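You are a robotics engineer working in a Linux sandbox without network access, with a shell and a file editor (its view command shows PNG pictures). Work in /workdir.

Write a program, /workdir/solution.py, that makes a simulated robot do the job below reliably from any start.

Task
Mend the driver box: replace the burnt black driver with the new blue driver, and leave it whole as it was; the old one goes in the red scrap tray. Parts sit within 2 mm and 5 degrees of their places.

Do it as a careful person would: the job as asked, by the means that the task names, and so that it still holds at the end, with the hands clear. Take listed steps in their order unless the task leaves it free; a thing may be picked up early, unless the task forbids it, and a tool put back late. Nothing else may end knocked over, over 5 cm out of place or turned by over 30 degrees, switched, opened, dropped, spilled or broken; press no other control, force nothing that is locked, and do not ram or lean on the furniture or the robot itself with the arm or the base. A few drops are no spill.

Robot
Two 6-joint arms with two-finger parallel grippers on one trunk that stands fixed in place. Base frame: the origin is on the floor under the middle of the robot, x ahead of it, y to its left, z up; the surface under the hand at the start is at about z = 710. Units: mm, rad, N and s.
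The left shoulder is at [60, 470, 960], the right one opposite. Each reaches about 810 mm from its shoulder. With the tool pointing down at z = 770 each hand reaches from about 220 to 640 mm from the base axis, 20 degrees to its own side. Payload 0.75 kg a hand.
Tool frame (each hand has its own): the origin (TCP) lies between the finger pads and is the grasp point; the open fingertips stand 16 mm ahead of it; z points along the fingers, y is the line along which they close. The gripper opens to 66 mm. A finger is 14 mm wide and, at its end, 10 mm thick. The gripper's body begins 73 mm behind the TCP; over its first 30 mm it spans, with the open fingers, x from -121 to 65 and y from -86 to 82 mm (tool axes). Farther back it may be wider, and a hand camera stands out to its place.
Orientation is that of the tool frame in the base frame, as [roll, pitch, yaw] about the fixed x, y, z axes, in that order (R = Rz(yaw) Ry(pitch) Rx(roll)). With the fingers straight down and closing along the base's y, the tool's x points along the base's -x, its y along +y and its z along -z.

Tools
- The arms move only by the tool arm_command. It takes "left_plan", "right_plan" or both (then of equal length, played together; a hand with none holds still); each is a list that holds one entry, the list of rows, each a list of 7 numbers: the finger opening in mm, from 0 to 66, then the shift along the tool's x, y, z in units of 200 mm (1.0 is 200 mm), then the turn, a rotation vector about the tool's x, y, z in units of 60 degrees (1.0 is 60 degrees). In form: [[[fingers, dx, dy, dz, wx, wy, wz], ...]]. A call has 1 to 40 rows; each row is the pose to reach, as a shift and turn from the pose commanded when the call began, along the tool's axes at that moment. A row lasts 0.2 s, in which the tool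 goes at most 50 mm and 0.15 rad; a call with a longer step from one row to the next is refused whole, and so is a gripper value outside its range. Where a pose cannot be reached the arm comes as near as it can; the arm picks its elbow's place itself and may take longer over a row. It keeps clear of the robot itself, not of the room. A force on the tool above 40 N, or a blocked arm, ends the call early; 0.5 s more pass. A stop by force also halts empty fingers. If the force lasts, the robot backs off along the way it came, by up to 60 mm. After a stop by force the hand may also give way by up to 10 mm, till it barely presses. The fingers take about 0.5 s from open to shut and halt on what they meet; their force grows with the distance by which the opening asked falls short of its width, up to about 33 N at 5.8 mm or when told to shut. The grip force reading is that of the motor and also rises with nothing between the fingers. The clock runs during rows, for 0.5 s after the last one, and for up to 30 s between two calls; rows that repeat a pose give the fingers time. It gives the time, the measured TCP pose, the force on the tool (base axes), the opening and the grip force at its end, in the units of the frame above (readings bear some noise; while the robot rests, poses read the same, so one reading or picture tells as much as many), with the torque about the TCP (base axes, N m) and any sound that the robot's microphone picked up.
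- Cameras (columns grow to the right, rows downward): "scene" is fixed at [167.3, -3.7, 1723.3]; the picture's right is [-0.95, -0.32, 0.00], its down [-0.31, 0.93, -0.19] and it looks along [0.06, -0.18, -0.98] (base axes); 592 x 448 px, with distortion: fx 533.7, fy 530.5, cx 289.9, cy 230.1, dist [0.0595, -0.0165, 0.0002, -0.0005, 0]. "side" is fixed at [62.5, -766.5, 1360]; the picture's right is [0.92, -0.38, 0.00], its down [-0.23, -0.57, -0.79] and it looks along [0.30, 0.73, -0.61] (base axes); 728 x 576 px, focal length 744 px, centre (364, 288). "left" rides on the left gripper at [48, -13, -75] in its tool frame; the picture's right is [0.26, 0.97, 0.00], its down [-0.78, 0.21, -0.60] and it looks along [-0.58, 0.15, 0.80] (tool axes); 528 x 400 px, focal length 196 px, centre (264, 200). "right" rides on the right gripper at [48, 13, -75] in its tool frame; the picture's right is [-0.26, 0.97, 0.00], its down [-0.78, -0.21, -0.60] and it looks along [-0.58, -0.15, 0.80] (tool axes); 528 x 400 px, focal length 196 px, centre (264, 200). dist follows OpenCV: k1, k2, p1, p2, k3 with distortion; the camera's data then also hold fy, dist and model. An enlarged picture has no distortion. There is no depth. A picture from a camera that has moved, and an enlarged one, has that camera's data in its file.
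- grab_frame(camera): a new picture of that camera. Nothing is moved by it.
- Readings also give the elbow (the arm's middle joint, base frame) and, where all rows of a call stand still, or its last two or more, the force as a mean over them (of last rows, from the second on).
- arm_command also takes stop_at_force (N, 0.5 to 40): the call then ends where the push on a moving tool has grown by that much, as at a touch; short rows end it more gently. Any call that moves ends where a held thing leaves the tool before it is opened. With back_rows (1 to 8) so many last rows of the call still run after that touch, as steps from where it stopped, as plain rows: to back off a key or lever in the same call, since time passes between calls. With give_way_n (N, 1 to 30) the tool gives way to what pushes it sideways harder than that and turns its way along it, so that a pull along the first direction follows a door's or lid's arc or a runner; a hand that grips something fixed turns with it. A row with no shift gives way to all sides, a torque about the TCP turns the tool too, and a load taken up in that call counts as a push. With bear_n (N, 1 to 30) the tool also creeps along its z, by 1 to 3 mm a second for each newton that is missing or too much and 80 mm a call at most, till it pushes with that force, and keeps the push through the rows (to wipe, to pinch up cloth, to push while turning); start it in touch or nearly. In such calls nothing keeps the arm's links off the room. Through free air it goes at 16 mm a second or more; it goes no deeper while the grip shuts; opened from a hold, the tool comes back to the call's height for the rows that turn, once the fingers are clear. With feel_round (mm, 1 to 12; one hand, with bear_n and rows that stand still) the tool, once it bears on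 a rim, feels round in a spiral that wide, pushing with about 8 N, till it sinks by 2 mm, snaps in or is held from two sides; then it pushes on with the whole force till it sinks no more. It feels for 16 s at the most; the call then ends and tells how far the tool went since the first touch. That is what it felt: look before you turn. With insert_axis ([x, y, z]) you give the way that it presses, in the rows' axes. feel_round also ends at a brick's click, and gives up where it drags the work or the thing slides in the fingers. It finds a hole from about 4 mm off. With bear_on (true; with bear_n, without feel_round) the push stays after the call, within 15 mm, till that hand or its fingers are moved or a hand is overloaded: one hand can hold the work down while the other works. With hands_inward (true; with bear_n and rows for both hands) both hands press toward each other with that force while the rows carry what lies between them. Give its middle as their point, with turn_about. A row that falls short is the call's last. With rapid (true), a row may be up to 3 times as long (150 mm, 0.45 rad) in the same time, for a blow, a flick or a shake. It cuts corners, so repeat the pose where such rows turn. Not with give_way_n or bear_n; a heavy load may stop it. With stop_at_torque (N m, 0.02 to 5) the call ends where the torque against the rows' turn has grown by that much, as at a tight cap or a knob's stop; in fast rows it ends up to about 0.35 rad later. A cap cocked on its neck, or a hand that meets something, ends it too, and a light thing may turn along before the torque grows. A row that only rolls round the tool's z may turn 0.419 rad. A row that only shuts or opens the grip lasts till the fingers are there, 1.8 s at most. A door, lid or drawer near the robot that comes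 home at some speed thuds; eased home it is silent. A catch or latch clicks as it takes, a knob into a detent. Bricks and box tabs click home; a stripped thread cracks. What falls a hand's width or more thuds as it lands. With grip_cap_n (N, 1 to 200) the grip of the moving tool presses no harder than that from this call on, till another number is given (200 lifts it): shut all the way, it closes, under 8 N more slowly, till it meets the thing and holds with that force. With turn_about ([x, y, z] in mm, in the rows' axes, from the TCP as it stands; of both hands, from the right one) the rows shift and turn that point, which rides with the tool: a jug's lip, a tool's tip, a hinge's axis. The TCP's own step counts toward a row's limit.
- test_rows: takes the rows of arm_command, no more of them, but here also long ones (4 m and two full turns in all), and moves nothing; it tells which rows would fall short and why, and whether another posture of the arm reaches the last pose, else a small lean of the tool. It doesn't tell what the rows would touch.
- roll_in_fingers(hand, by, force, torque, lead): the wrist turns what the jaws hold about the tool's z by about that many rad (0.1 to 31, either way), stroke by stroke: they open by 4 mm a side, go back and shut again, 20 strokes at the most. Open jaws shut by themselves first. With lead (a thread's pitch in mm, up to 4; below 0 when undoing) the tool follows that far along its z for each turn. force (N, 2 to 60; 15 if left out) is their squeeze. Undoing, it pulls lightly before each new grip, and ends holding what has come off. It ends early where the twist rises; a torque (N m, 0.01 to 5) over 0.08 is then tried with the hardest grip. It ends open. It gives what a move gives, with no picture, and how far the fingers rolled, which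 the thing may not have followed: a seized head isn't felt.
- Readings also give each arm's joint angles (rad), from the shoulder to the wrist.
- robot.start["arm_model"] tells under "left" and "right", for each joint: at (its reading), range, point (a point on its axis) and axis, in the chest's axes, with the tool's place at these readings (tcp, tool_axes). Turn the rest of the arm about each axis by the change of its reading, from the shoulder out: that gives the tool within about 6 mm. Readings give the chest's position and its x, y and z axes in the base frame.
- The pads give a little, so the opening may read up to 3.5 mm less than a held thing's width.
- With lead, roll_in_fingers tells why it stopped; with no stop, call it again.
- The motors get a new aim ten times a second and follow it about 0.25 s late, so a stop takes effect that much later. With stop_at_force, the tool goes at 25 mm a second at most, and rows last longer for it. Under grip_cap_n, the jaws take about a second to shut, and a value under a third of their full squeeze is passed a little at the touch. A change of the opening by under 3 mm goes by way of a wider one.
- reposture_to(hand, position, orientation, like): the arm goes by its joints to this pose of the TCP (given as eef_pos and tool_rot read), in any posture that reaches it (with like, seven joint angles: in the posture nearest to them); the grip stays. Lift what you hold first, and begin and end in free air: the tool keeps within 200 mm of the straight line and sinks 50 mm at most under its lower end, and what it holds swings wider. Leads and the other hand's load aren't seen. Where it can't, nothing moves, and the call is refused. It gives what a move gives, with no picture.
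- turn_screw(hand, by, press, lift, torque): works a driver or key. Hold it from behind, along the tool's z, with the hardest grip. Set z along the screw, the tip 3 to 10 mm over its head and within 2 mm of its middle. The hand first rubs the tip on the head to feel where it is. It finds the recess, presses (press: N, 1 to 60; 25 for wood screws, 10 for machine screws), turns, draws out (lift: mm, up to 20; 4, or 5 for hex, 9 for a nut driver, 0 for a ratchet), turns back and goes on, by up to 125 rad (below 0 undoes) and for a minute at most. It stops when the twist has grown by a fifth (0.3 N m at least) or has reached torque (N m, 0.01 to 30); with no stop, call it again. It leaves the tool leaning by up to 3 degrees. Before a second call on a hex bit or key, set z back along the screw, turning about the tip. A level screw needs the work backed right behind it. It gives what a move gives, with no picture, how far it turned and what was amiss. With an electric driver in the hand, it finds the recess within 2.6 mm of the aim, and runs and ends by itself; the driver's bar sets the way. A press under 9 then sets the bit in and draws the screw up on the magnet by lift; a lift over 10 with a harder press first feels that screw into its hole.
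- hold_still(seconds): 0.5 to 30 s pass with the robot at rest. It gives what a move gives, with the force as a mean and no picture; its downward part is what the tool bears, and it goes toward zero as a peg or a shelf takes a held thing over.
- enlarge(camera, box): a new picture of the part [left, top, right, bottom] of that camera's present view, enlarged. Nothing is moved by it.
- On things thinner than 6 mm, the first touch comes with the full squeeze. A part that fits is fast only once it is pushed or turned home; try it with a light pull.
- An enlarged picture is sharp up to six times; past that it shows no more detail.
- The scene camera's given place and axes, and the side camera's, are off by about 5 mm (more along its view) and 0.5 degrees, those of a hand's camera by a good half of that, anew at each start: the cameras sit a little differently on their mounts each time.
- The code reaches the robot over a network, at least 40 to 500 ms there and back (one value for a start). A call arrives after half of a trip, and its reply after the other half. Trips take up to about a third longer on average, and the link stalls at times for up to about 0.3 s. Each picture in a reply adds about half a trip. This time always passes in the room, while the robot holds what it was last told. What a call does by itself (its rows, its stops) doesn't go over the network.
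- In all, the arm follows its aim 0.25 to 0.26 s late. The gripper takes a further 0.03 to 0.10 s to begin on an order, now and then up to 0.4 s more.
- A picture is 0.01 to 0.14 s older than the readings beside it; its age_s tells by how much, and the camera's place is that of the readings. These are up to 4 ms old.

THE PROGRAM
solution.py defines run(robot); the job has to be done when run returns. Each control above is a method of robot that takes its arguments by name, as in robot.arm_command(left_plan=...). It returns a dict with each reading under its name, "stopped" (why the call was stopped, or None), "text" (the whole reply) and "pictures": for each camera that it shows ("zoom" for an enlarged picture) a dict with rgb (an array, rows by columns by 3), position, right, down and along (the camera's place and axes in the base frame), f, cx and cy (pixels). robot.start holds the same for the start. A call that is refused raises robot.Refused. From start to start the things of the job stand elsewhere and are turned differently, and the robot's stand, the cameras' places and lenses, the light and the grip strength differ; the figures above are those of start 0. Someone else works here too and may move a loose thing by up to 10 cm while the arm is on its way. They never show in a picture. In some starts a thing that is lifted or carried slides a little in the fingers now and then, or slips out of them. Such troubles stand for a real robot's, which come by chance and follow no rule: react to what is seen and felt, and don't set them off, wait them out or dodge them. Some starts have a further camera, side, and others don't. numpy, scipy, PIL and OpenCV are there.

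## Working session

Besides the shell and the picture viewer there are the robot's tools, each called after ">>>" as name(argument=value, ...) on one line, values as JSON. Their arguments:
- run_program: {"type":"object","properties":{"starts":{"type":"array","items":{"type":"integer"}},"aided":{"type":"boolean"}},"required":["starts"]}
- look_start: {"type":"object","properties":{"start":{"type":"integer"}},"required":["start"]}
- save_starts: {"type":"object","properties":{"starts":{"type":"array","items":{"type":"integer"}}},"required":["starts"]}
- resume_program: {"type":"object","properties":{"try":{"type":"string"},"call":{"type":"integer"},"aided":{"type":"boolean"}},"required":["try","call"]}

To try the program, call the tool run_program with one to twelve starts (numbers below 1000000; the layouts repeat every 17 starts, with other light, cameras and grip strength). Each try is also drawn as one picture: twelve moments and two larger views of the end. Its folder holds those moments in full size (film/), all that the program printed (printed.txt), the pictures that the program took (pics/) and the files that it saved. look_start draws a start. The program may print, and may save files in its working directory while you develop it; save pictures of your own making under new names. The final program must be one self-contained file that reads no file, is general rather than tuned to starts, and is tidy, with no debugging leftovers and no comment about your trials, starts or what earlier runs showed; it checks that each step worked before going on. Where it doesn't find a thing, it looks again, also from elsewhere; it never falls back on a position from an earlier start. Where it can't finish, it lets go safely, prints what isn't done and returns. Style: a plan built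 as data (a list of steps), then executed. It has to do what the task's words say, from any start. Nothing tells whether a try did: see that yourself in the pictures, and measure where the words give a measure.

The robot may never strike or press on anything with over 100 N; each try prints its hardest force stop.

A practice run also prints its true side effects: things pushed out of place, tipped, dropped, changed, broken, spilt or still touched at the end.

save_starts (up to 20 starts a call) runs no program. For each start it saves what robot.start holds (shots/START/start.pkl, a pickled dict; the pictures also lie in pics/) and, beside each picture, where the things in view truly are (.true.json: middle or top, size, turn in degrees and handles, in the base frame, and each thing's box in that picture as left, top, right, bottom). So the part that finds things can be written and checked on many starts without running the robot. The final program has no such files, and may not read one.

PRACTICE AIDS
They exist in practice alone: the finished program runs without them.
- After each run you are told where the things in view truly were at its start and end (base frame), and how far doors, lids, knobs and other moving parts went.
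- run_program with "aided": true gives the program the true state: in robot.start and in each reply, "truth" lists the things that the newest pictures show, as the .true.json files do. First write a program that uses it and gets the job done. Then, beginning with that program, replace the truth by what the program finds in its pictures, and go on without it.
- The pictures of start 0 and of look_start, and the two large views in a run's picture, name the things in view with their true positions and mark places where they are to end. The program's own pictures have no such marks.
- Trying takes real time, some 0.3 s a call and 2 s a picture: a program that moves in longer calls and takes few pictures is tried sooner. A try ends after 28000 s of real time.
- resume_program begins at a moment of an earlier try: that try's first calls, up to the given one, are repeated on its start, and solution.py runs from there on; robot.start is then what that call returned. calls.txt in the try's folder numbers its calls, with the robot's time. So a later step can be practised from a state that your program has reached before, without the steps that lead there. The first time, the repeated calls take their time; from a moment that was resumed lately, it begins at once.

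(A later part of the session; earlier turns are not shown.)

```bash
cd /workdir && cp exp/solution_050.py solution.py; rm -rf exp/src_052; cp -r src exp/src_052; for s in 119 125; do echo == $s; grep -E "loose|trouble|carry|drag|INJECT" runs/052_start$s/trace.txt | cut -c1-175 | head -42; done
```

```text
== 119
   20  72.1 loose new driver scene True (282 135 714 y71 t0) [([299.0, 138.0, 726.0], 72.0, 0)]
   20  72.1 carry hood right grasp (0 0 34 y-90 t180) firm True to (393 -203 710 y0 t0) True
   INJECT C release at (363 2 792 y-0 t24)
trouble: the hood slipped out of the fingers
   45 105.0 loose hood scene True (402 -1 750 y178 t123) [([434.0, 2.0, 740.0], -2.0, 123)]
   55 171.9 carry hood left grasp (-25 68 18 y-135 t90) firm False to (358 165 795 y0 t90) False
   58 190.2 loose hood left True (374 -21 760 y175 t143) [([434.0, 2.0, 740.0], -2.0, 123)]
   58 190.2 drag left (392 -22 788 y-15 t165) [ 0. 70.  0.]
   61 230.0 loose hood left True (412 -31 734 y178 t90) [([434.0, 2.0, 740.0], -2.0, 123)]
   61 230.0 carry hood right grasp (27 -5 18 y-120 t90) firm False to (314 -358 795 y-30 t90) False
   64 272.4 loose hood right True (406 -16 752 y178 t123) [([434.0, 2.0, 740.0], -2.0, 123)]
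   64 272.4 carry hood left grasp (-25 68 18 y-135 t90) firm False to (358 165 795 y0 t90) False
   67 315.4 loose hood left True (401 -12 755 y177 t122) [([434.0, 2.0, 740.0], -2.0, 123)]
   69 342.5 loose hood left True (427 -16 732 y-4 t56) [([434.0, 2.0, 740.0], -2.0, 123)]
   69 342.5 carry hood left grasp (25 68 18 y-45 t90) firm False to (272 226 795 y60 t90) False
   71 375.1 loose hood left False (427 -16 732 y-4 t56) [([434.0, 2.0, 740.0], -2.0, 123)]
trouble: the hood is not where it was
   85 416.4 loose hood scene True (402 -1 750 y179 t123) [([434.0, 2.0, 740.0], -2.0, 123)]
   95 481.4 carry hood left grasp (-25 68 18 y45 t90) firm False to (410 77 795 y-90 t90) False
   98 498.8 loose hood left True (405 2 762 y179 t123) [([434.0, 2.0, 740.0], -2.0, 123)]
   98 498.8 carry hood left grasp (-25 68 18 y45 t90) firm False to (410 77 795 y-90 t90) False
  100 504.5 loose hood left True (403 -7 764 y175 t125) [([434.0, 2.0, 740.0], -2.0, 123)]
  102 527.0 loose hood left True (403 -13 760 y176 t125) [([434.0, 2.0, 740.0], -2.0, 123)]
  102 527.0 carry hood left grasp (-25 68 18 y-135 t90) firm False to (410 77 795 y-90 t90) False
trouble: the left hand has no free way
  117 544.5 loose hood scene True (402 -1 749 y178 t123) [([434.0, 2.0, 740.0], -2.0, 123)]
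  127 613.0 carry hood left grasp (-25 68 18 y45 t90) firm False to (410 77 795 y-90 t90) False
  130 631.6 loose hood left True (405 3 762 y179 t124) [([434.0, 2.0, 740.0], -2.0, 123)]
  130 631.6 carry hood left grasp (-25 68 18 y45 t90) firm False to (410 77 795 y-90 t90) False
  132 637.7 loose hood left True (402 -10 763 y176 t125) [([434.0, 2.0, 740.0], -2.0, 123)]
  132 637.7 drag left (414 -12 794 y0 t150) [-20.    34.64   0.  ]
  135 649.6 loose hood left True (404 -10 746 y179 t125) [([434.0, 2.0, 740.0], -2.0, 123)]
  135 649.6 carry hood left grasp (-25 68 18 y45 t90) firm False to (410 77 795 y-90 t90) False
trouble: the left hand has no free way
  146 686.0 loose hood scene True (402 -1 750 y178 t123) [([434.0, 2.0, 740.0], -2.0, 123)]
  156 780.1 carry hood left grasp (-27 66 18 y-120 t90) firm False to (307 226 795 y60 t90) False
  159 802.6 loose hood left False (402 -1 750 y178 t123) [([434.0, 2.0, 740.0], -2.0, 123)]
  161 834.2 loose hood left True (426 -4 783 y173 t124) [([433.0, 2.0, 740.0], -2.0, 121)]
  161 834.2 carry hood left grasp (-25 68 18 y-135 t90) firm False to (410 77 795 y-90 t90) False
trouble: the left hand has no free way
  175 875.9 loose hood scene True (402 -1 750 y178 t123) [([434.0, 2.0, 740.0], -2.0, 123)]
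  185 969.9 carry hood left grasp (-27 66 18 y-120 t90) firm False to (307 226 795 y60 t90) False
== 125
   20  68.4 loose new driver scene True (539 242 721 y-89 t100) [([548.0, 242.0, 718.0], 92.0, 100)]
   20  68.4 carry hood left grasp (0 3 34 y-90 t165) firm True to (318 5 710 y0 t0) True
   INJECT C release at (523 51 801 y1 t1)
trouble: the hood slipped out of the fingers
   42 117.7 loose hood scene True (587 54 745 y-178 t180) [([584.0, 54.0, 727.0], 2.0, 180)]
   52 154.9 carry hood left grasp (-0 66 3 y-90 t30) firm False to (343 166 795 y150 t90) False
   55 174.6 loose hood left True (588 53 745 y-179 t180) [([584.0, 54.0, 727.0], 2.0, 180)]
   57 199.0 loose hood left True (587 53 745 y-179 t180) [([584.0, 54.0, 727.0], 2.0, 180)]
   62 208.0 carry hood left grasp (0 66 -1 y-90 t30) firm False to (343 166 795 y150 t90) False
   70 238.6 loose hood left True (316 233 734 y179 t90) [([339.0, 174.0, 795.0], 151.0, 90)]
   70 238.6 carry hood left grasp (27 5 18 y120 t90) firm False to (317 268 795 y0 t90) False
trouble: the left arm stopped: stopped in row 10 (left hand): the force on the tool passed its limit at 45 N (the readings are from after the stop); the commanded pose is now 
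   83 270.4 loose hood scene False (316 233 734 y179 t90) [([338.0, 174.0, 795.0], 104.0, 90)]
   93 270.4 loose hood side False (316 233 734 y179 t90) [([338.0, 174.0, 795.0], 104.0, 90)]
   95 399.3 loose hood left True (267 218 734 y-1 t90) [([338.0, 174.0, 795.0], 104.0, 90)]
  106 459.9 carry hood left grasp (-25 -8 18 y135 t90) firm False to (562 23 795 y0 t90) False
trouble: the left arm stopped: stopped in row 25 (left hand): the force on the tool passed its limit at 44 N (the readings are from after the stop); the commanded pose is now 
  120 484.4 loose hood scene False (267 218 734 y-1 t90) [([339.0, 174.0, 795.0], 149.0, 90)]
  130 484.4 loose hood side False (267 218 734 y-1 t90) [([339.0, 174.0, 795.0], 149.0, 90)]
  132 606.1 loose hood left True (249 233 734 y-1 t90) [([339.0, 174.0, 795.0], 149.0, 90)]
  143 668.6 drag left (270 234 775 y15 t165) [ 34.64 -20.     0.  ]
  146 688.2 loose hood left False (249 233 734 y-1 t90) [([340.0, 172.0, 795.0], 188.0, 89)]
trouble: the hood is not where it was
  160 731.5 loose hood scene False (249 233 734 y-1 t90) [([342.0, 171.0, 795.0], 148.0, 90)]
  170 731.5 loose hood side False (249 233 734 y-1 t90) [([342.0, 171.0, 795.0], 148.0, 90)]
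  172 913.7 loose hood left False (249 233 734 y-1 t90) [([342.0, 171.0, 795.0], 148.0, 90)]
  174 951.1 loose hood left True (270 255 733 y-10 t84) [([342.0, 171.0, 795.0], 148.0, 90)]
  185 1013.8 carry hood left grasp (28 0 18 y-90 t90) firm False to (367 172 734 y150 t90) False
  188 1035.3 loose hood left True (268 256 709 y-18 t84) [([342.0, 171.0, 795.0], 148.0, 90)]
  188 1035.3 drag left (255 256 751 y180 t165) [40.  0.  0.]
  190 1043.5 loose hood left False (268 256 709 y-18 t84) [([342.0, 171.0, 795.0], 148.0, 90)]
trouble: the hood is not where it was
  204 1084.4 loose hood scene False (268 256 709 y-18 t84) [([342.0, 171.0, 795.0], 148.0, 90)]
  214 1084.4 loose hood side False (268 256 709 y-18 t84) [([342.0, 171.0, 795.0], 148.0, 90)]
  216 1235.0 loose hood left False (268 256 709 y-18 t84) [([342.0, 171.0, 795.0], 148.0, 90)]
  218 1270.2 loose hood left False (268 256 709 y-18 t84) [([342.0, 171.0, 795.0], 148.0, 90)]
  220 1308.6 loose hood left True (279 110 763 y-145 t95) [([342.0, 171.0, 795.0], 148.0, 90)]
  231 1362.6 carry hood left grasp (-25 -8 18 y-45 t90) firm False to (562 23 795 y0 t90) False
  234 1381.6 loose hood left True (282 97 768 y-164 t95) [([342.0, 171.0, 795.0], 149.0, 90)]
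  234 1381.6 carry hood left grasp (-25 -8 18 y-45 t90) firm False to (562 23 795 y0 t90) False
  236 1412.0 loose hood left True (286 115 768 y-178 t94) [([342.0, 171.0, 795.0], 149.0, 90)]
  236 1412.0 carry hood left grasp (-25 -8 18 y-45 t90) firm False to (562 23 795 y0 t90) False
```

```bash
cd /workdir && for s in 126 117 118 122; do echo == $s; grep -E "loose h|trouble|drag|INJECT" runs/052_start$s/trace.txt | cut -c1-150 | head -$([ $s = 122 ] && echo 24 || echo 11); done
```

```text
== 126
   INJECT C release at (465 -20 789 y2 t8)
trouble: the hood slipped out of the fingers
   39  97.1 loose hood scene True (453 -21 743 y-4 t56) [([466.0, -14.0, 756.0], 3.0, 56)]
   49 129.0 drag left (473 -11 792 y90 t150) [-20.    34.64   0.  ]
   52 144.7 loose hood left True (449 -29 747 y-6 t57) [([466.0, -14.0, 756.0], 3.0, 56)]
   57 153.6 loose hood left True (468 -6 734 y3 t90) [([461.0, -6.0, 755.0], 2.0, 49)]
   59 187.1 loose hood left False (468 -6 734 y3 t90) [([461.0, -6.0, 755.0], 2.0, 49)]
trouble: the hood is not where it was
   72 225.8 loose hood scene True (449 -13 743 y-9 t50) [([461.0, -6.0, 755.0], 2.0, 49)]
   82 299.5 drag left (457 -4 798 y-90 t150) [ 0. 70.  0.]
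   85 315.3 loose hood left True (438 -15 739 y-12 t51) [([461.0, -6.0, 755.0], 2.0, 49)]
== 117
   INJECT C release at (419 -83 798 y-7 t24)
trouble: the hood slipped out of the fingers
   39  85.1 loose hood scene True (472 -98 745 y177 t180) [([477.0, -104.0, 727.0], -2.0, 180)]
   49 119.2 drag right (478 -99 729 y0 t165) [-20.   -34.64   0.  ]
   51 130.8 loose hood right True (481 -89 745 y177 t180) [([477.0, -104.0, 727.0], -2.0, 180)]
   51 130.8 drag right (485 -131 729 y-120 t150) [-35.   -60.62   0.  ]
   53 145.2 loose hood right True (476 -91 745 y178 t180) [([477.0, -104.0, 727.0], -2.0, 180)]
   58 156.4 loose hood right True (451 -146 745 y178 t180) [([452.0, -162.0, 727.0], -3.0, 180)]
   60 175.5 loose hood right True (447 -144 745 y178 t180) [([452.0, -162.0, 727.0], -3.0, 180)]
   62 184.4 loose hood right True (447 -143 745 y178 t180) [([452.0, -162.0, 727.0], -3.0, 180)]
   75 222.5 loose hood right False (450 -249 795 y-149 t90) [([469.0, -268.0, 795.0], 189.0, 90)]
== 118
   INJECT C release at (390 -39 786 y6 t10)
trouble: the hood slipped out of the fingers
   39 101.3 loose hood scene True (487 -36 745 y-177 t180) [([474.0, -39.0, 727.0], 3.0, 180)]
   49 137.3 drag right (483 -36 729 y180 t165) [-34.64 -20.     0.  ]
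   51 144.2 loose hood right True (489 -35 745 y-177 t180) [([474.0, -39.0, 727.0], 3.0, 180)]
   56 154.7 loose hood right True (467 -47 745 y-175 t180) [([453.0, -52.0, 727.0], 4.0, 180)]
   59 181.4 loose hood left True (472 -44 745 y-175 t180) [([453.0, -52.0, 727.0], 4.0, 180)]
   61 190.2 loose hood left True (473 -45 745 y-175 t180) [([453.0, -52.0, 727.0], 4.0, 180)]
   76 230.7 loose hood left True (434 235 795 y-30 t90) [([401.0, 210.0, 795.0], -32.0, 90)]
   79 245.4 loose hood left False (434 235 795 y-30 t90) [([401.0, 210.0, 795.0], -32.0, 90)]
trouble: the hood is not where it was
== 122
   INJECT C release at (374 14 793 y4 t14)
trouble: the hood slipped out of the fingers
   41  83.0 loose hood scene True (461 15 745 y-169 t180) [([457.0, 19.0, 727.0], 11.0, 180)]
   54 132.6 loose hood left True (465 13 745 y-170 t180) [([457.0, 19.0, 727.0], 11.0, 180)]
   56 134.7 loose hood left True (464 12 745 y-170 t180) [([457.0, 19.0, 727.0], 11.0, 180)]
trouble: the left arm stopped: stopped in row 36 (left hand): the held thing left the tool; the commanded pose is now the measured one
trouble: the hood slipped out of the fingers
   69 167.0 loose hood scene True (261 322 734 y40 t90) [([269.0, 336.0, 734.0], 40.0, 90)]
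   82 229.1 loose hood left True (263 316 734 y40 t90) [([269.0, 336.0, 734.0], 40.0, 90)]
   84 231.2 loose hood left True (260 320 734 y39 t90) [([269.0, 336.0, 734.0], 40.0, 90)]
trouble: the left arm stopped: stopped in row 10 (left hand): the force on the tool passed its limit at 40 N (the readings are from after the stop); t
  115 304.5 loose hood left True (301 322 795 y-118 t90) [([320.0, 321.0, 795.0], 243.0, 90)]
trouble: the left arm stopped: cannot reach that far
  128 318.1 loose hood scene True (310 326 795 y-117 t90) [([320.0, 321.0, 795.0], 243.0, 90)]
  141 427.6 loose hood left True (311 326 795 y-118 t90) [([320.0, 321.0, 795.0], 243.0, 90)]
  143 430.4 loose hood left True (308 321 799 y-117 t92) [([320.0, 321.0, 795.0], 243.0, 90)]
  156 453.9 loose hood left True (414 316 710 y150 t0) [([413.0, 320.0, 727.0], 152.0, 0)]
  161 471.2 loose hood left True (417 318 710 y151 t0) [([413.0, 320.0, 727.0], 152.0, 0)]
  163 473.5 loose hood left True (417 318 710 y151 t0) [([413.0, 320.0, 727.0], 152.0, 0)]
trouble: the left arm stopped: stopped in row 8 (left hand): the held thing left the tool; the commanded pose is now the measured one
trouble: the hood slipped out of the fingers
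  175 489.3 loose hood scene True (319 359 745 y-28 t180) [([313.0, 362.0, 727.0], 152.0, 180)]
  188 540.3 loose hood left True (312 361 745 y-29 t180) [([313.0, 362.0, 727.0], 152.0, 180)]
  190 550.6 loose hood left True (318 356 745 y-29 t180) [([313.0, 362.0, 727.0], 152.0, 180)]
```

```bash
cd /workdir && cmp solution.py exp/solution_050.py && echo same && wc solution.py && ls src exp/src_050 && cat mk.sh && nproc
```

```text
same
  2137  13290 106323 solution.py
exp/src_050:
a_geometry.py
b_vision.py
c_models.py
d_kinematics.py
e_hand.py
f_bench.py
g_planner.py
h_looking.py
i_job.py

src:
a_geometry.py
b_vision.py
c_models.py
d_kinematics.py
e_hand.py
f_bench.py
g_planner.py
h_looking.py
i_job.py
#!/bin/bash
# usage: mk.sh ['dev settings']  -> dev build (Spy + prints);  mk.sh clean -> final build
cd /workdir
if [ "$1" = clean ]; then cat src/[a-z]_*.py > solution.py; else cat src/[a-z]_*.py exp/spy.py > solution.py; echo "$1" >> solution.py; fi
python -m py_compile solution.py && (python -m pyflakes solution.py 2>/dev/null | head); wc -l solution.py
2
```

```bash
cd /workdir; grep -nE "DEBUG|INJECT|truth|pickle|open\(|imwrite|\.save|time\.sleep|start [0-9]|run [0-9]|trial|TODO|XXX" solution.py; echo ---; grep -n "print(" solution.py; echo ---; grep -nE "^(import|from) " solution.py; echo ---; python -m pyflakes solution.py; sed -n 1,30p solution.py
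```

```text
---
2110:        print(f"trouble: {trouble}")
2132:                print(f"done: {words}")
2136:            print("not done: " + "; ".join(words for words, _ in PLAN[number:]))
---
1:from collections import namedtuple
2:from copy import copy
3:from functools import lru_cache
4:from itertools import product
6:import cv2
7:import numpy as np
8:from scipy.spatial import ConvexHull
9:from scipy.spatial.transform import Rotation
---
from collections import namedtuple
from copy import copy
from functools import lru_cache
from itertools import product

import cv2
import numpy as np
from scipy.spatial import ConvexHull
from scipy.spatial.transform import Rotation

# ---------------------------------------------------------------- poses (4 x 4 matrices, mm)

UP = np.array([0.0, 0.0, 1.0])


def turn(vector):
    return Rotation.from_rotvec(vector).as_matrix()


def turn_vector(matrix):
    return Rotation.from_matrix(matrix[:3, :3]).as_rotvec()


def pose(position=(0, 0, 0), rotation=None):
    T = np.eye(4)
    T[:3, 3] = position
    if rotation is not None:
        T[:3, :3] = rotation
    return T
python3.13: No module named pyflakes
```

>>> run_program(starts=[296,297,298,299,300,301,302,303,304,305,306,307])

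```text
start 296: the program ran to its end; ended at 266 s after 136 calls; force stops 0; side effects: none; picture: runs/053_start296/film.png
truly, at the start (base frame, mm): blue driver middle [405.0, -3.0, 768.0], turned -90.0 degrees; blue driver middle [405.0, -41.0, 768.0], turned -90.0 degrees; blue driver middle [491.0, -83.0, 722.0], turned 146.0 degrees; blue driver middle [405.0, -117.0, 768.0], turned -90.0 degrees; white slotted hood middle [405.0, -60.0, 770.0], turned -90.0 degrees; burnt black driver middle [405.0, -79.0, 768.0], turned -90.0 degrees; red scrap tray top [355.0, -260.0, 714.0], turned -90.0 degrees; green spares tray middle [355.0, 130.0, 714.0], turned -90.0 degrees; stepper driver box middle [405.0, -60.0, 736.0], turned -90.0 degrees; red scrap tray middle [355.0, -260.0, 722.0], turned -90.0 degrees; leaflet middle [631.0, -68.0, 843.0], turned -89.0 degrees
truly, at the end (base frame, mm): blue driver middle [405.0, -3.0, 768.0], turned -90.0 degrees; blue driver middle [405.0, -41.0, 768.0], turned -90.0 degrees; blue driver middle [405.0, -79.0, 767.0], turned -90.0 degrees; blue driver middle [405.0, -117.0, 768.0], turned -90.0 degrees; white slotted hood middle [405.0, -60.0, 770.0], turned -90.0 degrees; burnt black driver middle [355.0, -261.0, 726.0], turned -90.0 degrees; red scrap tray top [355.0, -260.0, 714.0], turned -90.0 degrees; red scrap tray middle [355.0, -260.0, 722.0], turned -90.0 degrees; green spares tray middle [355.0, 130.0, 714.0], turned -90.0 degrees; stepper driver box middle [405.0, -60.0, 736.0], turned -90.0 degrees
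done: find the box, the trays and the new driver
done: take the hood off and set it down
done: find the burnt driver
done: put the burnt driver in the scrap tray
done: plug the new driver in
done: put the hood back
done: move the hands clear

start 297: the program ran to its end; ended at 414 s after 171 calls; force stops 0; side effects: none; picture: runs/053_start297/film.png
truly, at the start (base frame, mm): blue driver middle [455.0, -3.0, 768.0], turned -90.0 degrees; blue driver middle [455.0, -41.0, 768.0], turned -90.0 degrees; blue driver middle [563.0, -56.0, 722.0], turned -75.0 degrees; blue driver middle [455.0, -117.0, 768.0], turned -90.0 degrees; white slotted hood middle [455.0, -60.0, 770.0], turned -90.0 degrees; burnt black driver middle [455.0, -79.0, 768.0], turned -90.0 degrees; red scrap tray top [405.0, -260.0, 714.0], turned -90.0 degrees; red scrap tray middle [405.0, -260.0, 722.0], turned -90.0 degrees; stepper driver box middle [455.0, -60.0, 736.0], turned -90.0 degrees; green spares tray middle [405.0, 130.0, 714.0], turned -90.0 degrees; leaflet middle [767.0, -89.0, 843.0], turned -94.0 degrees
truly, at the end (base frame, mm): blue driver middle [456.0, -3.0, 768.0], turned -90.0 degrees; blue driver middle [456.0, -41.0, 768.0], turned -90.0 degrees; blue driver middle [455.0, -79.0, 767.0], turned -90.0 degrees; blue driver middle [455.0, -117.0, 768.0], turned -90.0 degrees; white slotted hood middle [455.0, -60.0, 770.0], turned -90.0 degrees; burnt black driver middle [399.0, -260.0, 726.0], turned -97.0 degrees; red scrap tray top [405.0, -260.0, 714.0], turned -90.0 degrees; red scrap tray middle [405.0, -260.0, 722.0], turned -90.0 degrees; green spares tray middle [405.0, 130.0, 714.0], turned -90.0 degrees; stepper driver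 box middle [455.0, -60.0, 736.0], turned -90.0 degrees
done: find the box, the trays and the new driver
done: take the hood off and set it down
done: find the burnt driver
done: put the burnt driver in the scrap tray
trouble: the fingers shut to 17 mm, which is not on the new driver
trouble: the fingers shut to 17 mm, which is not on the new driver
done: plug the new driver in
done: put the hood back
done: move the hands clear

start 298: the program ran to its end; ended at 297 s after 126 calls; force stops 0; side effects: none; picture: runs/053_start298/film.png
truly, at the start (base frame, mm): blue driver middle [455.0, -3.0, 768.0], turned -90.0 degrees; blue driver middle [455.0, -41.0, 768.0], turned -90.0 degrees; blue driver middle [496.0, 109.0, 726.0], turned -106.0 degrees; blue driver middle [455.0, -117.0, 768.0], turned -90.0 degrees; white slotted hood middle [455.0, -60.0, 770.0], turned -90.0 degrees; burnt black driver middle [455.0, -79.0, 768.0], turned -90.0 degrees; red scrap tray top [405.0, -260.0, 714.0], turned -90.0 degrees; green spares tray middle [477.0, 137.0, 714.0], turned -84.0 degrees; stepper driver box middle [455.0, -60.0, 736.0], turned -90.0 degrees; red scrap tray middle [405.0, -260.0, 722.0], turned -90.0 degrees; leaflet middle [710.0, -7.0, 843.0], turned -72.0 degrees
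truly, at the end (base frame, mm): blue driver middle [455.0, -3.0, 768.0], turned -90.0 degrees; blue driver middle [455.0, -41.0, 768.0], turned -90.0 degrees; blue driver middle [455.0, -79.0, 767.0], turned -90.0 degrees; blue driver middle [455.0, -117.0, 768.0], turned -90.0 degrees; white slotted hood middle [455.0, -60.0, 770.0], turned -90.0 degrees; burnt black driver middle [403.0, -263.0, 726.0], turned -86.0 degrees; red scrap tray top [405.0, -260.0, 714.0], turned -90.0 degrees; red scrap tray middle [405.0, -260.0, 722.0], turned -90.0 degrees; green spares tray middle [477.0, 137.0, 714.0], turned -84.0 degrees; stepper driver box middle [455.0, -60.0, 736.0], turned -90.0 degrees
done: find the box, the trays and the new driver
done: take the hood off and set it down
done: find the burnt driver
done: put the burnt driver in the scrap tray
done: plug the new driver in
done: put the hood back
done: move the hands clear

start 299: the program ran to its end; ended at 287 s after 113 calls; force stops 0; side effects: none; picture: runs/053_start299/film.png
truly, at the start (base frame, mm): blue driver middle [405.0, 147.0, 768.0], turned -90.0 degrees; blue driver middle [405.0, 109.0, 768.0], turned -90.0 degrees; blue driver middle [504.0, 247.0, 722.0], turned 32.0 degrees; blue driver middle [405.0, 33.0, 768.0], turned -90.0 degrees; white slotted hood middle [405.0, 90.0, 770.0], turned -90.0 degrees; burnt black driver middle [405.0, 71.0, 768.0], turned -90.0 degrees; red scrap tray top [355.0, -110.0, 714.0], turned -90.0 degrees; red scrap tray middle [355.0, -110.0, 722.0], turned -90.0 degrees; stepper driver box middle [405.0, 90.0, 736.0], turned -90.0 degrees; green spares tray middle [355.0, 280.0, 714.0], turned -90.0 degrees; leaflet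 middle [735.0, -41.0, 843.0], turned -94.0 degrees
truly, at the end (base frame, mm): blue driver middle [405.0, 147.0, 768.0], turned -90.0 degrees; blue driver middle [405.0, 109.0, 768.0], turned -90.0 degrees; blue driver middle [405.0, 71.0, 767.0], turned -90.0 degrees; blue driver middle [405.0, 33.0, 768.0], turned -90.0 degrees; white slotted hood middle [405.0, 90.0, 770.0], turned -90.0 degrees; burnt black driver middle [368.0, -106.0, 726.0], turned -150.0 degrees; red scrap tray top [355.0, -110.0, 714.0], turned -90.0 degrees; green spares tray middle [355.0, 280.0, 714.0], turned -90.0 degrees; stepper driver box middle [405.0, 90.0, 736.0], turned -90.0 degrees; red scrap tray middle [355.0, -110.0, 722.0], turned -90.0 degrees
done: find the box, the trays and the new driver
done: take the hood off and set it down
done: find the burnt driver
done: put the burnt driver in the scrap tray
done: plug the new driver in
done: put the hood back
done: move the hands clear

start 300: the program ran to its end; ended at 277 s after 109 calls; force stops 0; side effects: none; picture: runs/053_start300/film.png
truly, at the start (base frame, mm): blue driver middle [455.0, 47.0, 768.0], turned -90.0 degrees; blue driver middle [455.0, 9.0, 768.0], turned -90.0 degrees; blue driver middle [497.0, -148.0, 722.0], turned 172.0 degrees; blue driver middle [455.0, -67.0, 768.0], turned -90.0 degrees; white slotted hood middle [455.0, -10.0, 770.0], turned -90.0 degrees; burnt black driver middle [455.0, -29.0, 768.0], turned -90.0 degrees; red scrap tray top [405.0, -210.0, 714.0], turned -90.0 degrees; red scrap tray middle [405.0, -210.0, 722.0], turned -90.0 degrees; stepper driver box middle [455.0, -10.0, 736.0], turned -90.0 degrees; green spares tray middle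 [405.0, 180.0, 714.0], turned -90.0 degrees
truly, at the end (base frame, mm): blue driver middle [455.0, 47.0, 768.0], turned -90.0 degrees; blue driver middle [455.0, 9.0, 768.0], turned -90.0 degrees; blue driver middle [455.0, -29.0, 767.0], turned -90.0 degrees; blue driver middle [455.0, -67.0, 768.0], turned -90.0 degrees; white slotted hood middle [455.0, -10.0, 770.0], turned -90.0 degrees; burnt black driver middle [415.0, -204.0, 726.0], turned -121.0 degrees; red scrap tray top [405.0, -210.0, 714.0], turned -90.0 degrees; red scrap tray middle [405.0, -210.0, 722.0], turned -90.0 degrees; green spares tray middle [405.0, 180.0, 714.0], turned -90.0 degrees
done: find the box, the trays and the new driver
done: take the hood off and set it down
done: find the burnt driver
done: put the burnt driver in the scrap tray
done: plug the new driver in
done: put the hood back
done: move the hands clear

start 301: the program ran to its end; ended at 242 s after 110 calls; force stops 0; side effects: none; picture: runs/053_start301/film.png
truly, at the start (base frame, mm): blue driver middle [355.0, 97.0, 768.0], turned -90.0 degrees; blue driver middle [355.0, 59.0, 768.0], turned -90.0 degrees; blue driver middle [455.0, 139.0, 722.0], turned -45.0 degrees; blue driver middle [355.0, -17.0, 768.0], turned -90.0 degrees; white slotted hood middle [355.0, 40.0, 770.0], turned -90.0 degrees; burnt black driver middle [355.0, 21.0, 768.0], turned -90.0 degrees; red scrap tray top [305.0, -160.0, 714.0], turned -90.0 degrees; green spares tray middle [305.0, 230.0, 714.0], turned -90.0 degrees; red scrap tray middle [305.0, -160.0, 722.0], turned -90.0 degrees; stepper driver box middle [355.0, 40.0, 736.0], turned -90.0 degrees; leaflet middle [629.0, -51.0, 843.0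], turned -98.0 degrees
truly, at the end (base frame, mm): blue driver middle [355.0, 97.0, 768.0], turned -90.0 degrees; blue driver middle [355.0, 59.0, 768.0], turned -90.0 degrees; blue driver middle [355.0, 21.0, 767.0], turned -90.0 degrees; blue driver middle [355.0, -17.0, 768.0], turned -90.0 degrees; white slotted hood middle [355.0, 40.0, 770.0], turned -90.0 degrees; burnt black driver middle [302.0, -156.0, 726.0], turned -119.0 degrees; red scrap tray top [305.0, -160.0, 714.0], turned -90.0 degrees; green spares tray middle [305.0, 230.0, 714.0], turned -90.0 degrees; red scrap tray middle [305.0, -160.0, 722.0], turned -90.0 degrees; stepper driver box middle [355.0, 40.0, 736.0], turned -90.0 degrees
done: find the box, the trays and the new driver
done: take the hood off and set it down
done: find the burnt driver
done: put the burnt driver in the scrap tray
done: plug the new driver in
done: put the hood back
done: move the hands clear

start 302: the program ran to its end; ended at 261 s after 134 calls; force stops 0; side effects: none; picture: runs/053_start302/film.png
truly, at the start (base frame, mm): blue driver middle [455.0, -53.0, 768.0], turned -90.0 degrees; blue driver middle [455.0, -91.0, 768.0], turned -90.0 degrees; blue driver middle [555.0, 23.0, 722.0], turned 77.0 degrees; blue driver middle [455.0, -167.0, 768.0], turned -90.0 degrees; white slotted hood middle [455.0, -110.0, 770.0], turned -90.0 degrees; burnt black driver middle [455.0, -129.0, 768.0], turned -90.0 degrees; red scrap tray top [405.0, -310.0, 714.0], turned -90.0 degrees; green spares tray middle [405.0, 80.0, 714.0], turned -90.0 degrees; red scrap tray middle [405.0, -310.0, 722.0], turned -90.0 degrees; stepper driver box middle [455.0, -110.0, 736.0],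 turned -90.0 degrees
truly, at the end (base frame, mm): blue driver middle [455.0, -53.0, 768.0], turned -90.0 degrees; blue driver middle [455.0, -91.0, 768.0], turned -90.0 degrees; blue driver middle [455.0, -129.0, 767.0], turned -90.0 degrees; blue driver middle [455.0, -167.0, 768.0], turned -90.0 degrees; white slotted hood middle [455.0, -110.0, 770.0], turned -90.0 degrees; burnt black driver middle [407.0, -308.0, 726.0], turned -91.0 degrees; red scrap tray top [405.0, -310.0, 714.0], turned -90.0 degrees; red scrap tray middle [405.0, -310.0, 722.0], turned -90.0 degrees; stepper driver box middle [455.0, -110.0, 736.0], turned -90.0 degrees; green spares tray middle [405.0, 80.0, 714.0], turned -90.0 degrees
done: find the box, the trays and the new driver
done: take the hood off and set it down
done: find the burnt driver
done: put the burnt driver in the scrap tray
done: plug the new driver in
done: put the hood back
done: move the hands clear

start 303: the program ran to its end; ended at 503 s after 204 calls; force stops 0; side effects: none; picture: runs/053_start303/film.png
truly, at the start (base frame, mm): blue driver middle [405.0, -3.0, 768.0], turned -90.0 degrees; blue driver middle [405.0, -41.0, 768.0], turned -90.0 degrees; blue driver middle [463.0, 144.0, 722.0], turned -170.0 degrees; blue driver middle [405.0, -117.0, 768.0], turned -90.0 degrees; white slotted hood middle [405.0, -60.0, 770.0], turned -90.0 degrees; burnt black driver middle [405.0, -79.0, 768.0], turned -90.0 degrees; red scrap tray top [355.0, -260.0, 714.0], turned -90.0 degrees; green spares tray middle [355.0, 130.0, 714.0], turned -90.0 degrees; stepper driver box middle [405.0, -60.0, 736.0], turned -90.0 degrees; red scrap tray middle [355.0, -260.0, 722.0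], turned -90.0 degrees; leaflet middle [658.0, -169.0, 843.0], turned -91.0 degrees
truly, at the end (base frame, mm): blue driver middle [405.0, -3.0, 768.0], turned -90.0 degrees; blue driver middle [405.0, -41.0, 768.0], turned -90.0 degrees; blue driver middle [404.0, -79.0, 768.0], turned -90.0 degrees; blue driver middle [405.0, -117.0, 768.0], turned -90.0 degrees; white slotted hood middle [405.0, -60.0, 770.0], turned -90.0 degrees; burnt black driver middle [356.0, -256.0, 726.0], turned -89.0 degrees; red scrap tray top [355.0, -260.0, 714.0], turned -90.0 degrees; red scrap tray middle [355.0, -260.0, 722.0], turned -90.0 degrees; green spares tray middle [355.0, 130.0, 714.0], turned -90.0 degrees; stepper driver box middle [405.0, -60.0, 736.0], turned -90.0 degrees
done: find the box, the trays and the new driver
trouble: the right arm stopped: stopped in row 11 (right hand): the held thing left the tool; the commanded pose is now the measured one
trouble: the hood slipped out of the fingers
trouble: the hood is not where it was
done: take the hood off and set it down
done: find the burnt driver
done: put the burnt driver in the scrap tray
done: plug the new driver in
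done: put the hood back
done: move the hands clear

start 304: the program ran to its end; ended at 265 s after 125 calls; force stops 0; side effects: none; picture: runs/053_start304/film.png
truly, at the start (base frame, mm): blue driver middle [355.0, -3.0, 768.0], turned -90.0 degrees; blue driver middle [355.0, -41.0, 768.0], turned -90.0 degrees; blue driver middle [460.0, 126.0, 722.0], turned -84.0 degrees; blue driver middle [355.0, -117.0, 768.0], turned -90.0 degrees; white slotted hood middle [355.0, -60.0, 770.0], turned -90.0 degrees; burnt black driver middle [355.0, -79.0, 768.0], turned -90.0 degrees; red scrap tray top [305.0, -260.0, 714.0], turned -90.0 degrees; red scrap tray middle [305.0, -260.0, 722.0], turned -90.0 degrees; green spares tray middle [305.0, 130.0, 714.0], turned -90.0 degrees; stepper driver box middle [355.0, -60.0, 736.0], turned -90.0 degrees; leaflet middle [607.0, 49.0, 843.0], turned -92.0 degrees
truly, at the end (base frame, mm): blue driver middle [355.0, -3.0, 768.0], turned -90.0 degrees; blue driver middle [355.0, -41.0, 768.0], turned -90.0 degrees; blue driver middle [355.0, -79.0, 767.0], turned -90.0 degrees; blue driver middle [355.0, -117.0, 768.0], turned -90.0 degrees; white slotted hood middle [355.0, -60.0, 770.0], turned -90.0 degrees; burnt black driver middle [310.0, -260.0, 726.0], turned -90.0 degrees; red scrap tray top [305.0, -260.0, 714.0], turned -90.0 degrees; red scrap tray middle [305.0, -260.0, 722.0], turned -90.0 degrees; green spares tray middle [305.0, 130.0, 714.0], turned -90.0 degrees; stepper driver box middle [355.0, -60.0, 736.0], turned -90.0 degrees
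done: find the box, the trays and the new driver
done: take the hood off and set it down
done: find the burnt driver
done: put the burnt driver in the scrap tray
done: plug the new driver in
done: put the hood back
done: move the hands clear

start 305: the program ran to its end; ended at 229 s after 113 calls; force stops 0; side effects: none; picture: runs/053_start305/film.png
truly, at the start (base frame, mm): blue driver middle [305.0, -3.0, 768.0], turned -90.0 degrees; blue driver middle [305.0, -41.0, 768.0], turned -90.0 degrees; blue driver middle [338.0, 117.0, 722.0], turned -21.0 degrees; blue driver middle [305.0, -117.0, 768.0], turned -90.0 degrees; white slotted hood middle [305.0, -60.0, 770.0], turned -90.0 degrees; burnt black driver middle [305.0, -79.0, 768.0], turned -90.0 degrees; red scrap tray top [255.0, -260.0, 714.0], turned -90.0 degrees; red scrap tray middle [255.0, -260.0, 722.0], turned -90.0 degrees; stepper driver box middle [305.0, -60.0, 736.0], turned -90.0 degrees; green spares tray middle [255.0, 130.0, 714.0], turned -90.0 degrees; leaflet middle [595.0, 6.0, 843.0], turned -87.0 degrees
truly, at the end (base frame, mm): blue driver middle [306.0, -2.0, 768.0], turned -90.0 degrees; blue driver middle [306.0, -40.0, 768.0], turned -90.0 degrees; blue driver middle [305.0, -78.0, 767.0], turned -90.0 degrees; blue driver middle [306.0, -116.0, 768.0], turned -90.0 degrees; white slotted hood middle [306.0, -59.0, 770.0], turned -90.0 degrees; burnt black driver middle [252.0, -255.0, 726.0], turned -91.0 degrees; red scrap tray top [255.0, -260.0, 714.0], turned -90.0 degrees; red scrap tray middle [255.0, -260.0, 722.0], turned -90.0 degrees; green spares tray middle [255.0, 130.0, 714.0], turned -90.0 degrees; stepper driver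 box middle [306.0, -59.0, 736.0], turned -90.0 degrees
done: find the box, the trays and the new driver
done: take the hood off and set it down
done: find the burnt driver
done: put the burnt driver in the scrap tray
done: plug the new driver in
done: put the hood back
done: move the hands clear

start 306: the program ran to its end; ended at 256 s after 126 calls; force stops 0; side effects: none; picture: runs/053_start306/film.png
truly, at the start (base frame, mm): blue driver middle [305.0, -3.0, 768.0], turned -90.0 degrees; blue driver middle [305.0, -41.0, 768.0], turned -90.0 degrees; blue driver middle [299.0, 138.0, 726.0], turned -18.0 degrees; blue driver middle [305.0, -117.0, 768.0], turned -90.0 degrees; white slotted hood middle [305.0, -60.0, 770.0], turned -90.0 degrees; burnt black driver middle [305.0, -79.0, 768.0], turned -90.0 degrees; red scrap tray top [255.0, -260.0, 714.0], turned -90.0 degrees; green spares tray middle [267.0, 122.0, 714.0], turned -114.0 degrees; stepper driver box middle [305.0, -60.0, 736.0], turned -90.0 degrees; red scrap tray middle [255.0, -260.0, 722.0], turned -90.0 degrees; leaflet middle [590.0, -185.0, 843.0], turned -75.0 degrees
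truly, at the end (base frame, mm): blue driver middle [305.0, -3.0, 768.0], turned -90.0 degrees; blue driver middle [305.0, -41.0, 768.0], turned -90.0 degrees; blue driver middle [305.0, -79.0, 767.0], turned -90.0 degrees; blue driver middle [305.0, -117.0, 768.0], turned -90.0 degrees; white slotted hood middle [305.0, -60.0, 770.0], turned -90.0 degrees; burnt black driver middle [251.0, -260.0, 726.0], turned -90.0 degrees; red scrap tray top [255.0, -260.0, 714.0], turned -90.0 degrees; red scrap tray middle [255.0, -260.0, 722.0], turned -90.0 degrees; leaflet middle [590.0, -185.0, 843.0], turned -75.0 degrees; green spares tray middle [267.0, 122.0, 714.0], turned -114.0 degrees; stepper driver box middle [305.0, -60.0, 736.0], turned -90.0 degrees
done: find the box, the trays and the new driver
done: take the hood off and set it down
done: find the burnt driver
done: put the burnt driver in the scrap tray
done: plug the new driver in
done: put the hood back
done: move the hands clear

start 307: the program ran to its end; ended at 263 s after 130 calls; force stops 0; side effects: none; picture: runs/053_start307/film.png
truly, at the start (base frame, mm): blue driver middle [455.0, -3.0, 768.0], turned -90.0 degrees; blue driver middle [455.0, -41.0, 768.0], turned -90.0 degrees; blue driver middle [554.0, -67.0, 722.0], turned 93.0 degrees; blue driver middle [455.0, -117.0, 768.0], turned -90.0 degrees; white slotted hood middle [455.0, -60.0, 770.0], turned -90.0 degrees; burnt black driver middle [455.0, -79.0, 768.0], turned -90.0 degrees; red scrap tray top [405.0, -260.0, 714.0], turned -90.0 degrees; red scrap tray middle [405.0, -260.0, 722.0], turned -90.0 degrees; stepper driver box middle [455.0, -60.0, 736.0], turned -90.0 degrees; green spares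 tray middle [405.0, 130.0, 714.0], turned -90.0 degrees
truly, at the end (base frame, mm): blue driver middle [455.0, -3.0, 768.0], turned -90.0 degrees; blue driver middle [455.0, -41.0, 768.0], turned -90.0 degrees; blue driver middle [455.0, -79.0, 767.0], turned -90.0 degrees; blue driver middle [455.0, -117.0, 768.0], turned -90.0 degrees; white slotted hood middle [455.0, -60.0, 770.0], turned -90.0 degrees; burnt black driver middle [400.0, -263.0, 726.0], turned -90.0 degrees; red scrap tray top [405.0, -260.0, 714.0], turned -90.0 degrees; red scrap tray middle [405.0, -260.0, 722.0], turned -90.0 degrees; green spares tray middle [405.0, 130.0, 714.0], turned -90.0 degrees; stepper driver box middle [455.0, -60.0, 736.0], turned -90.0 degrees
done: find the box, the trays and the new driver
done: take the hood off and set it down
done: find the burnt driver
done: put the burnt driver in the scrap tray
done: plug the new driver in
done: put the hood back
done: move the hands clear
```

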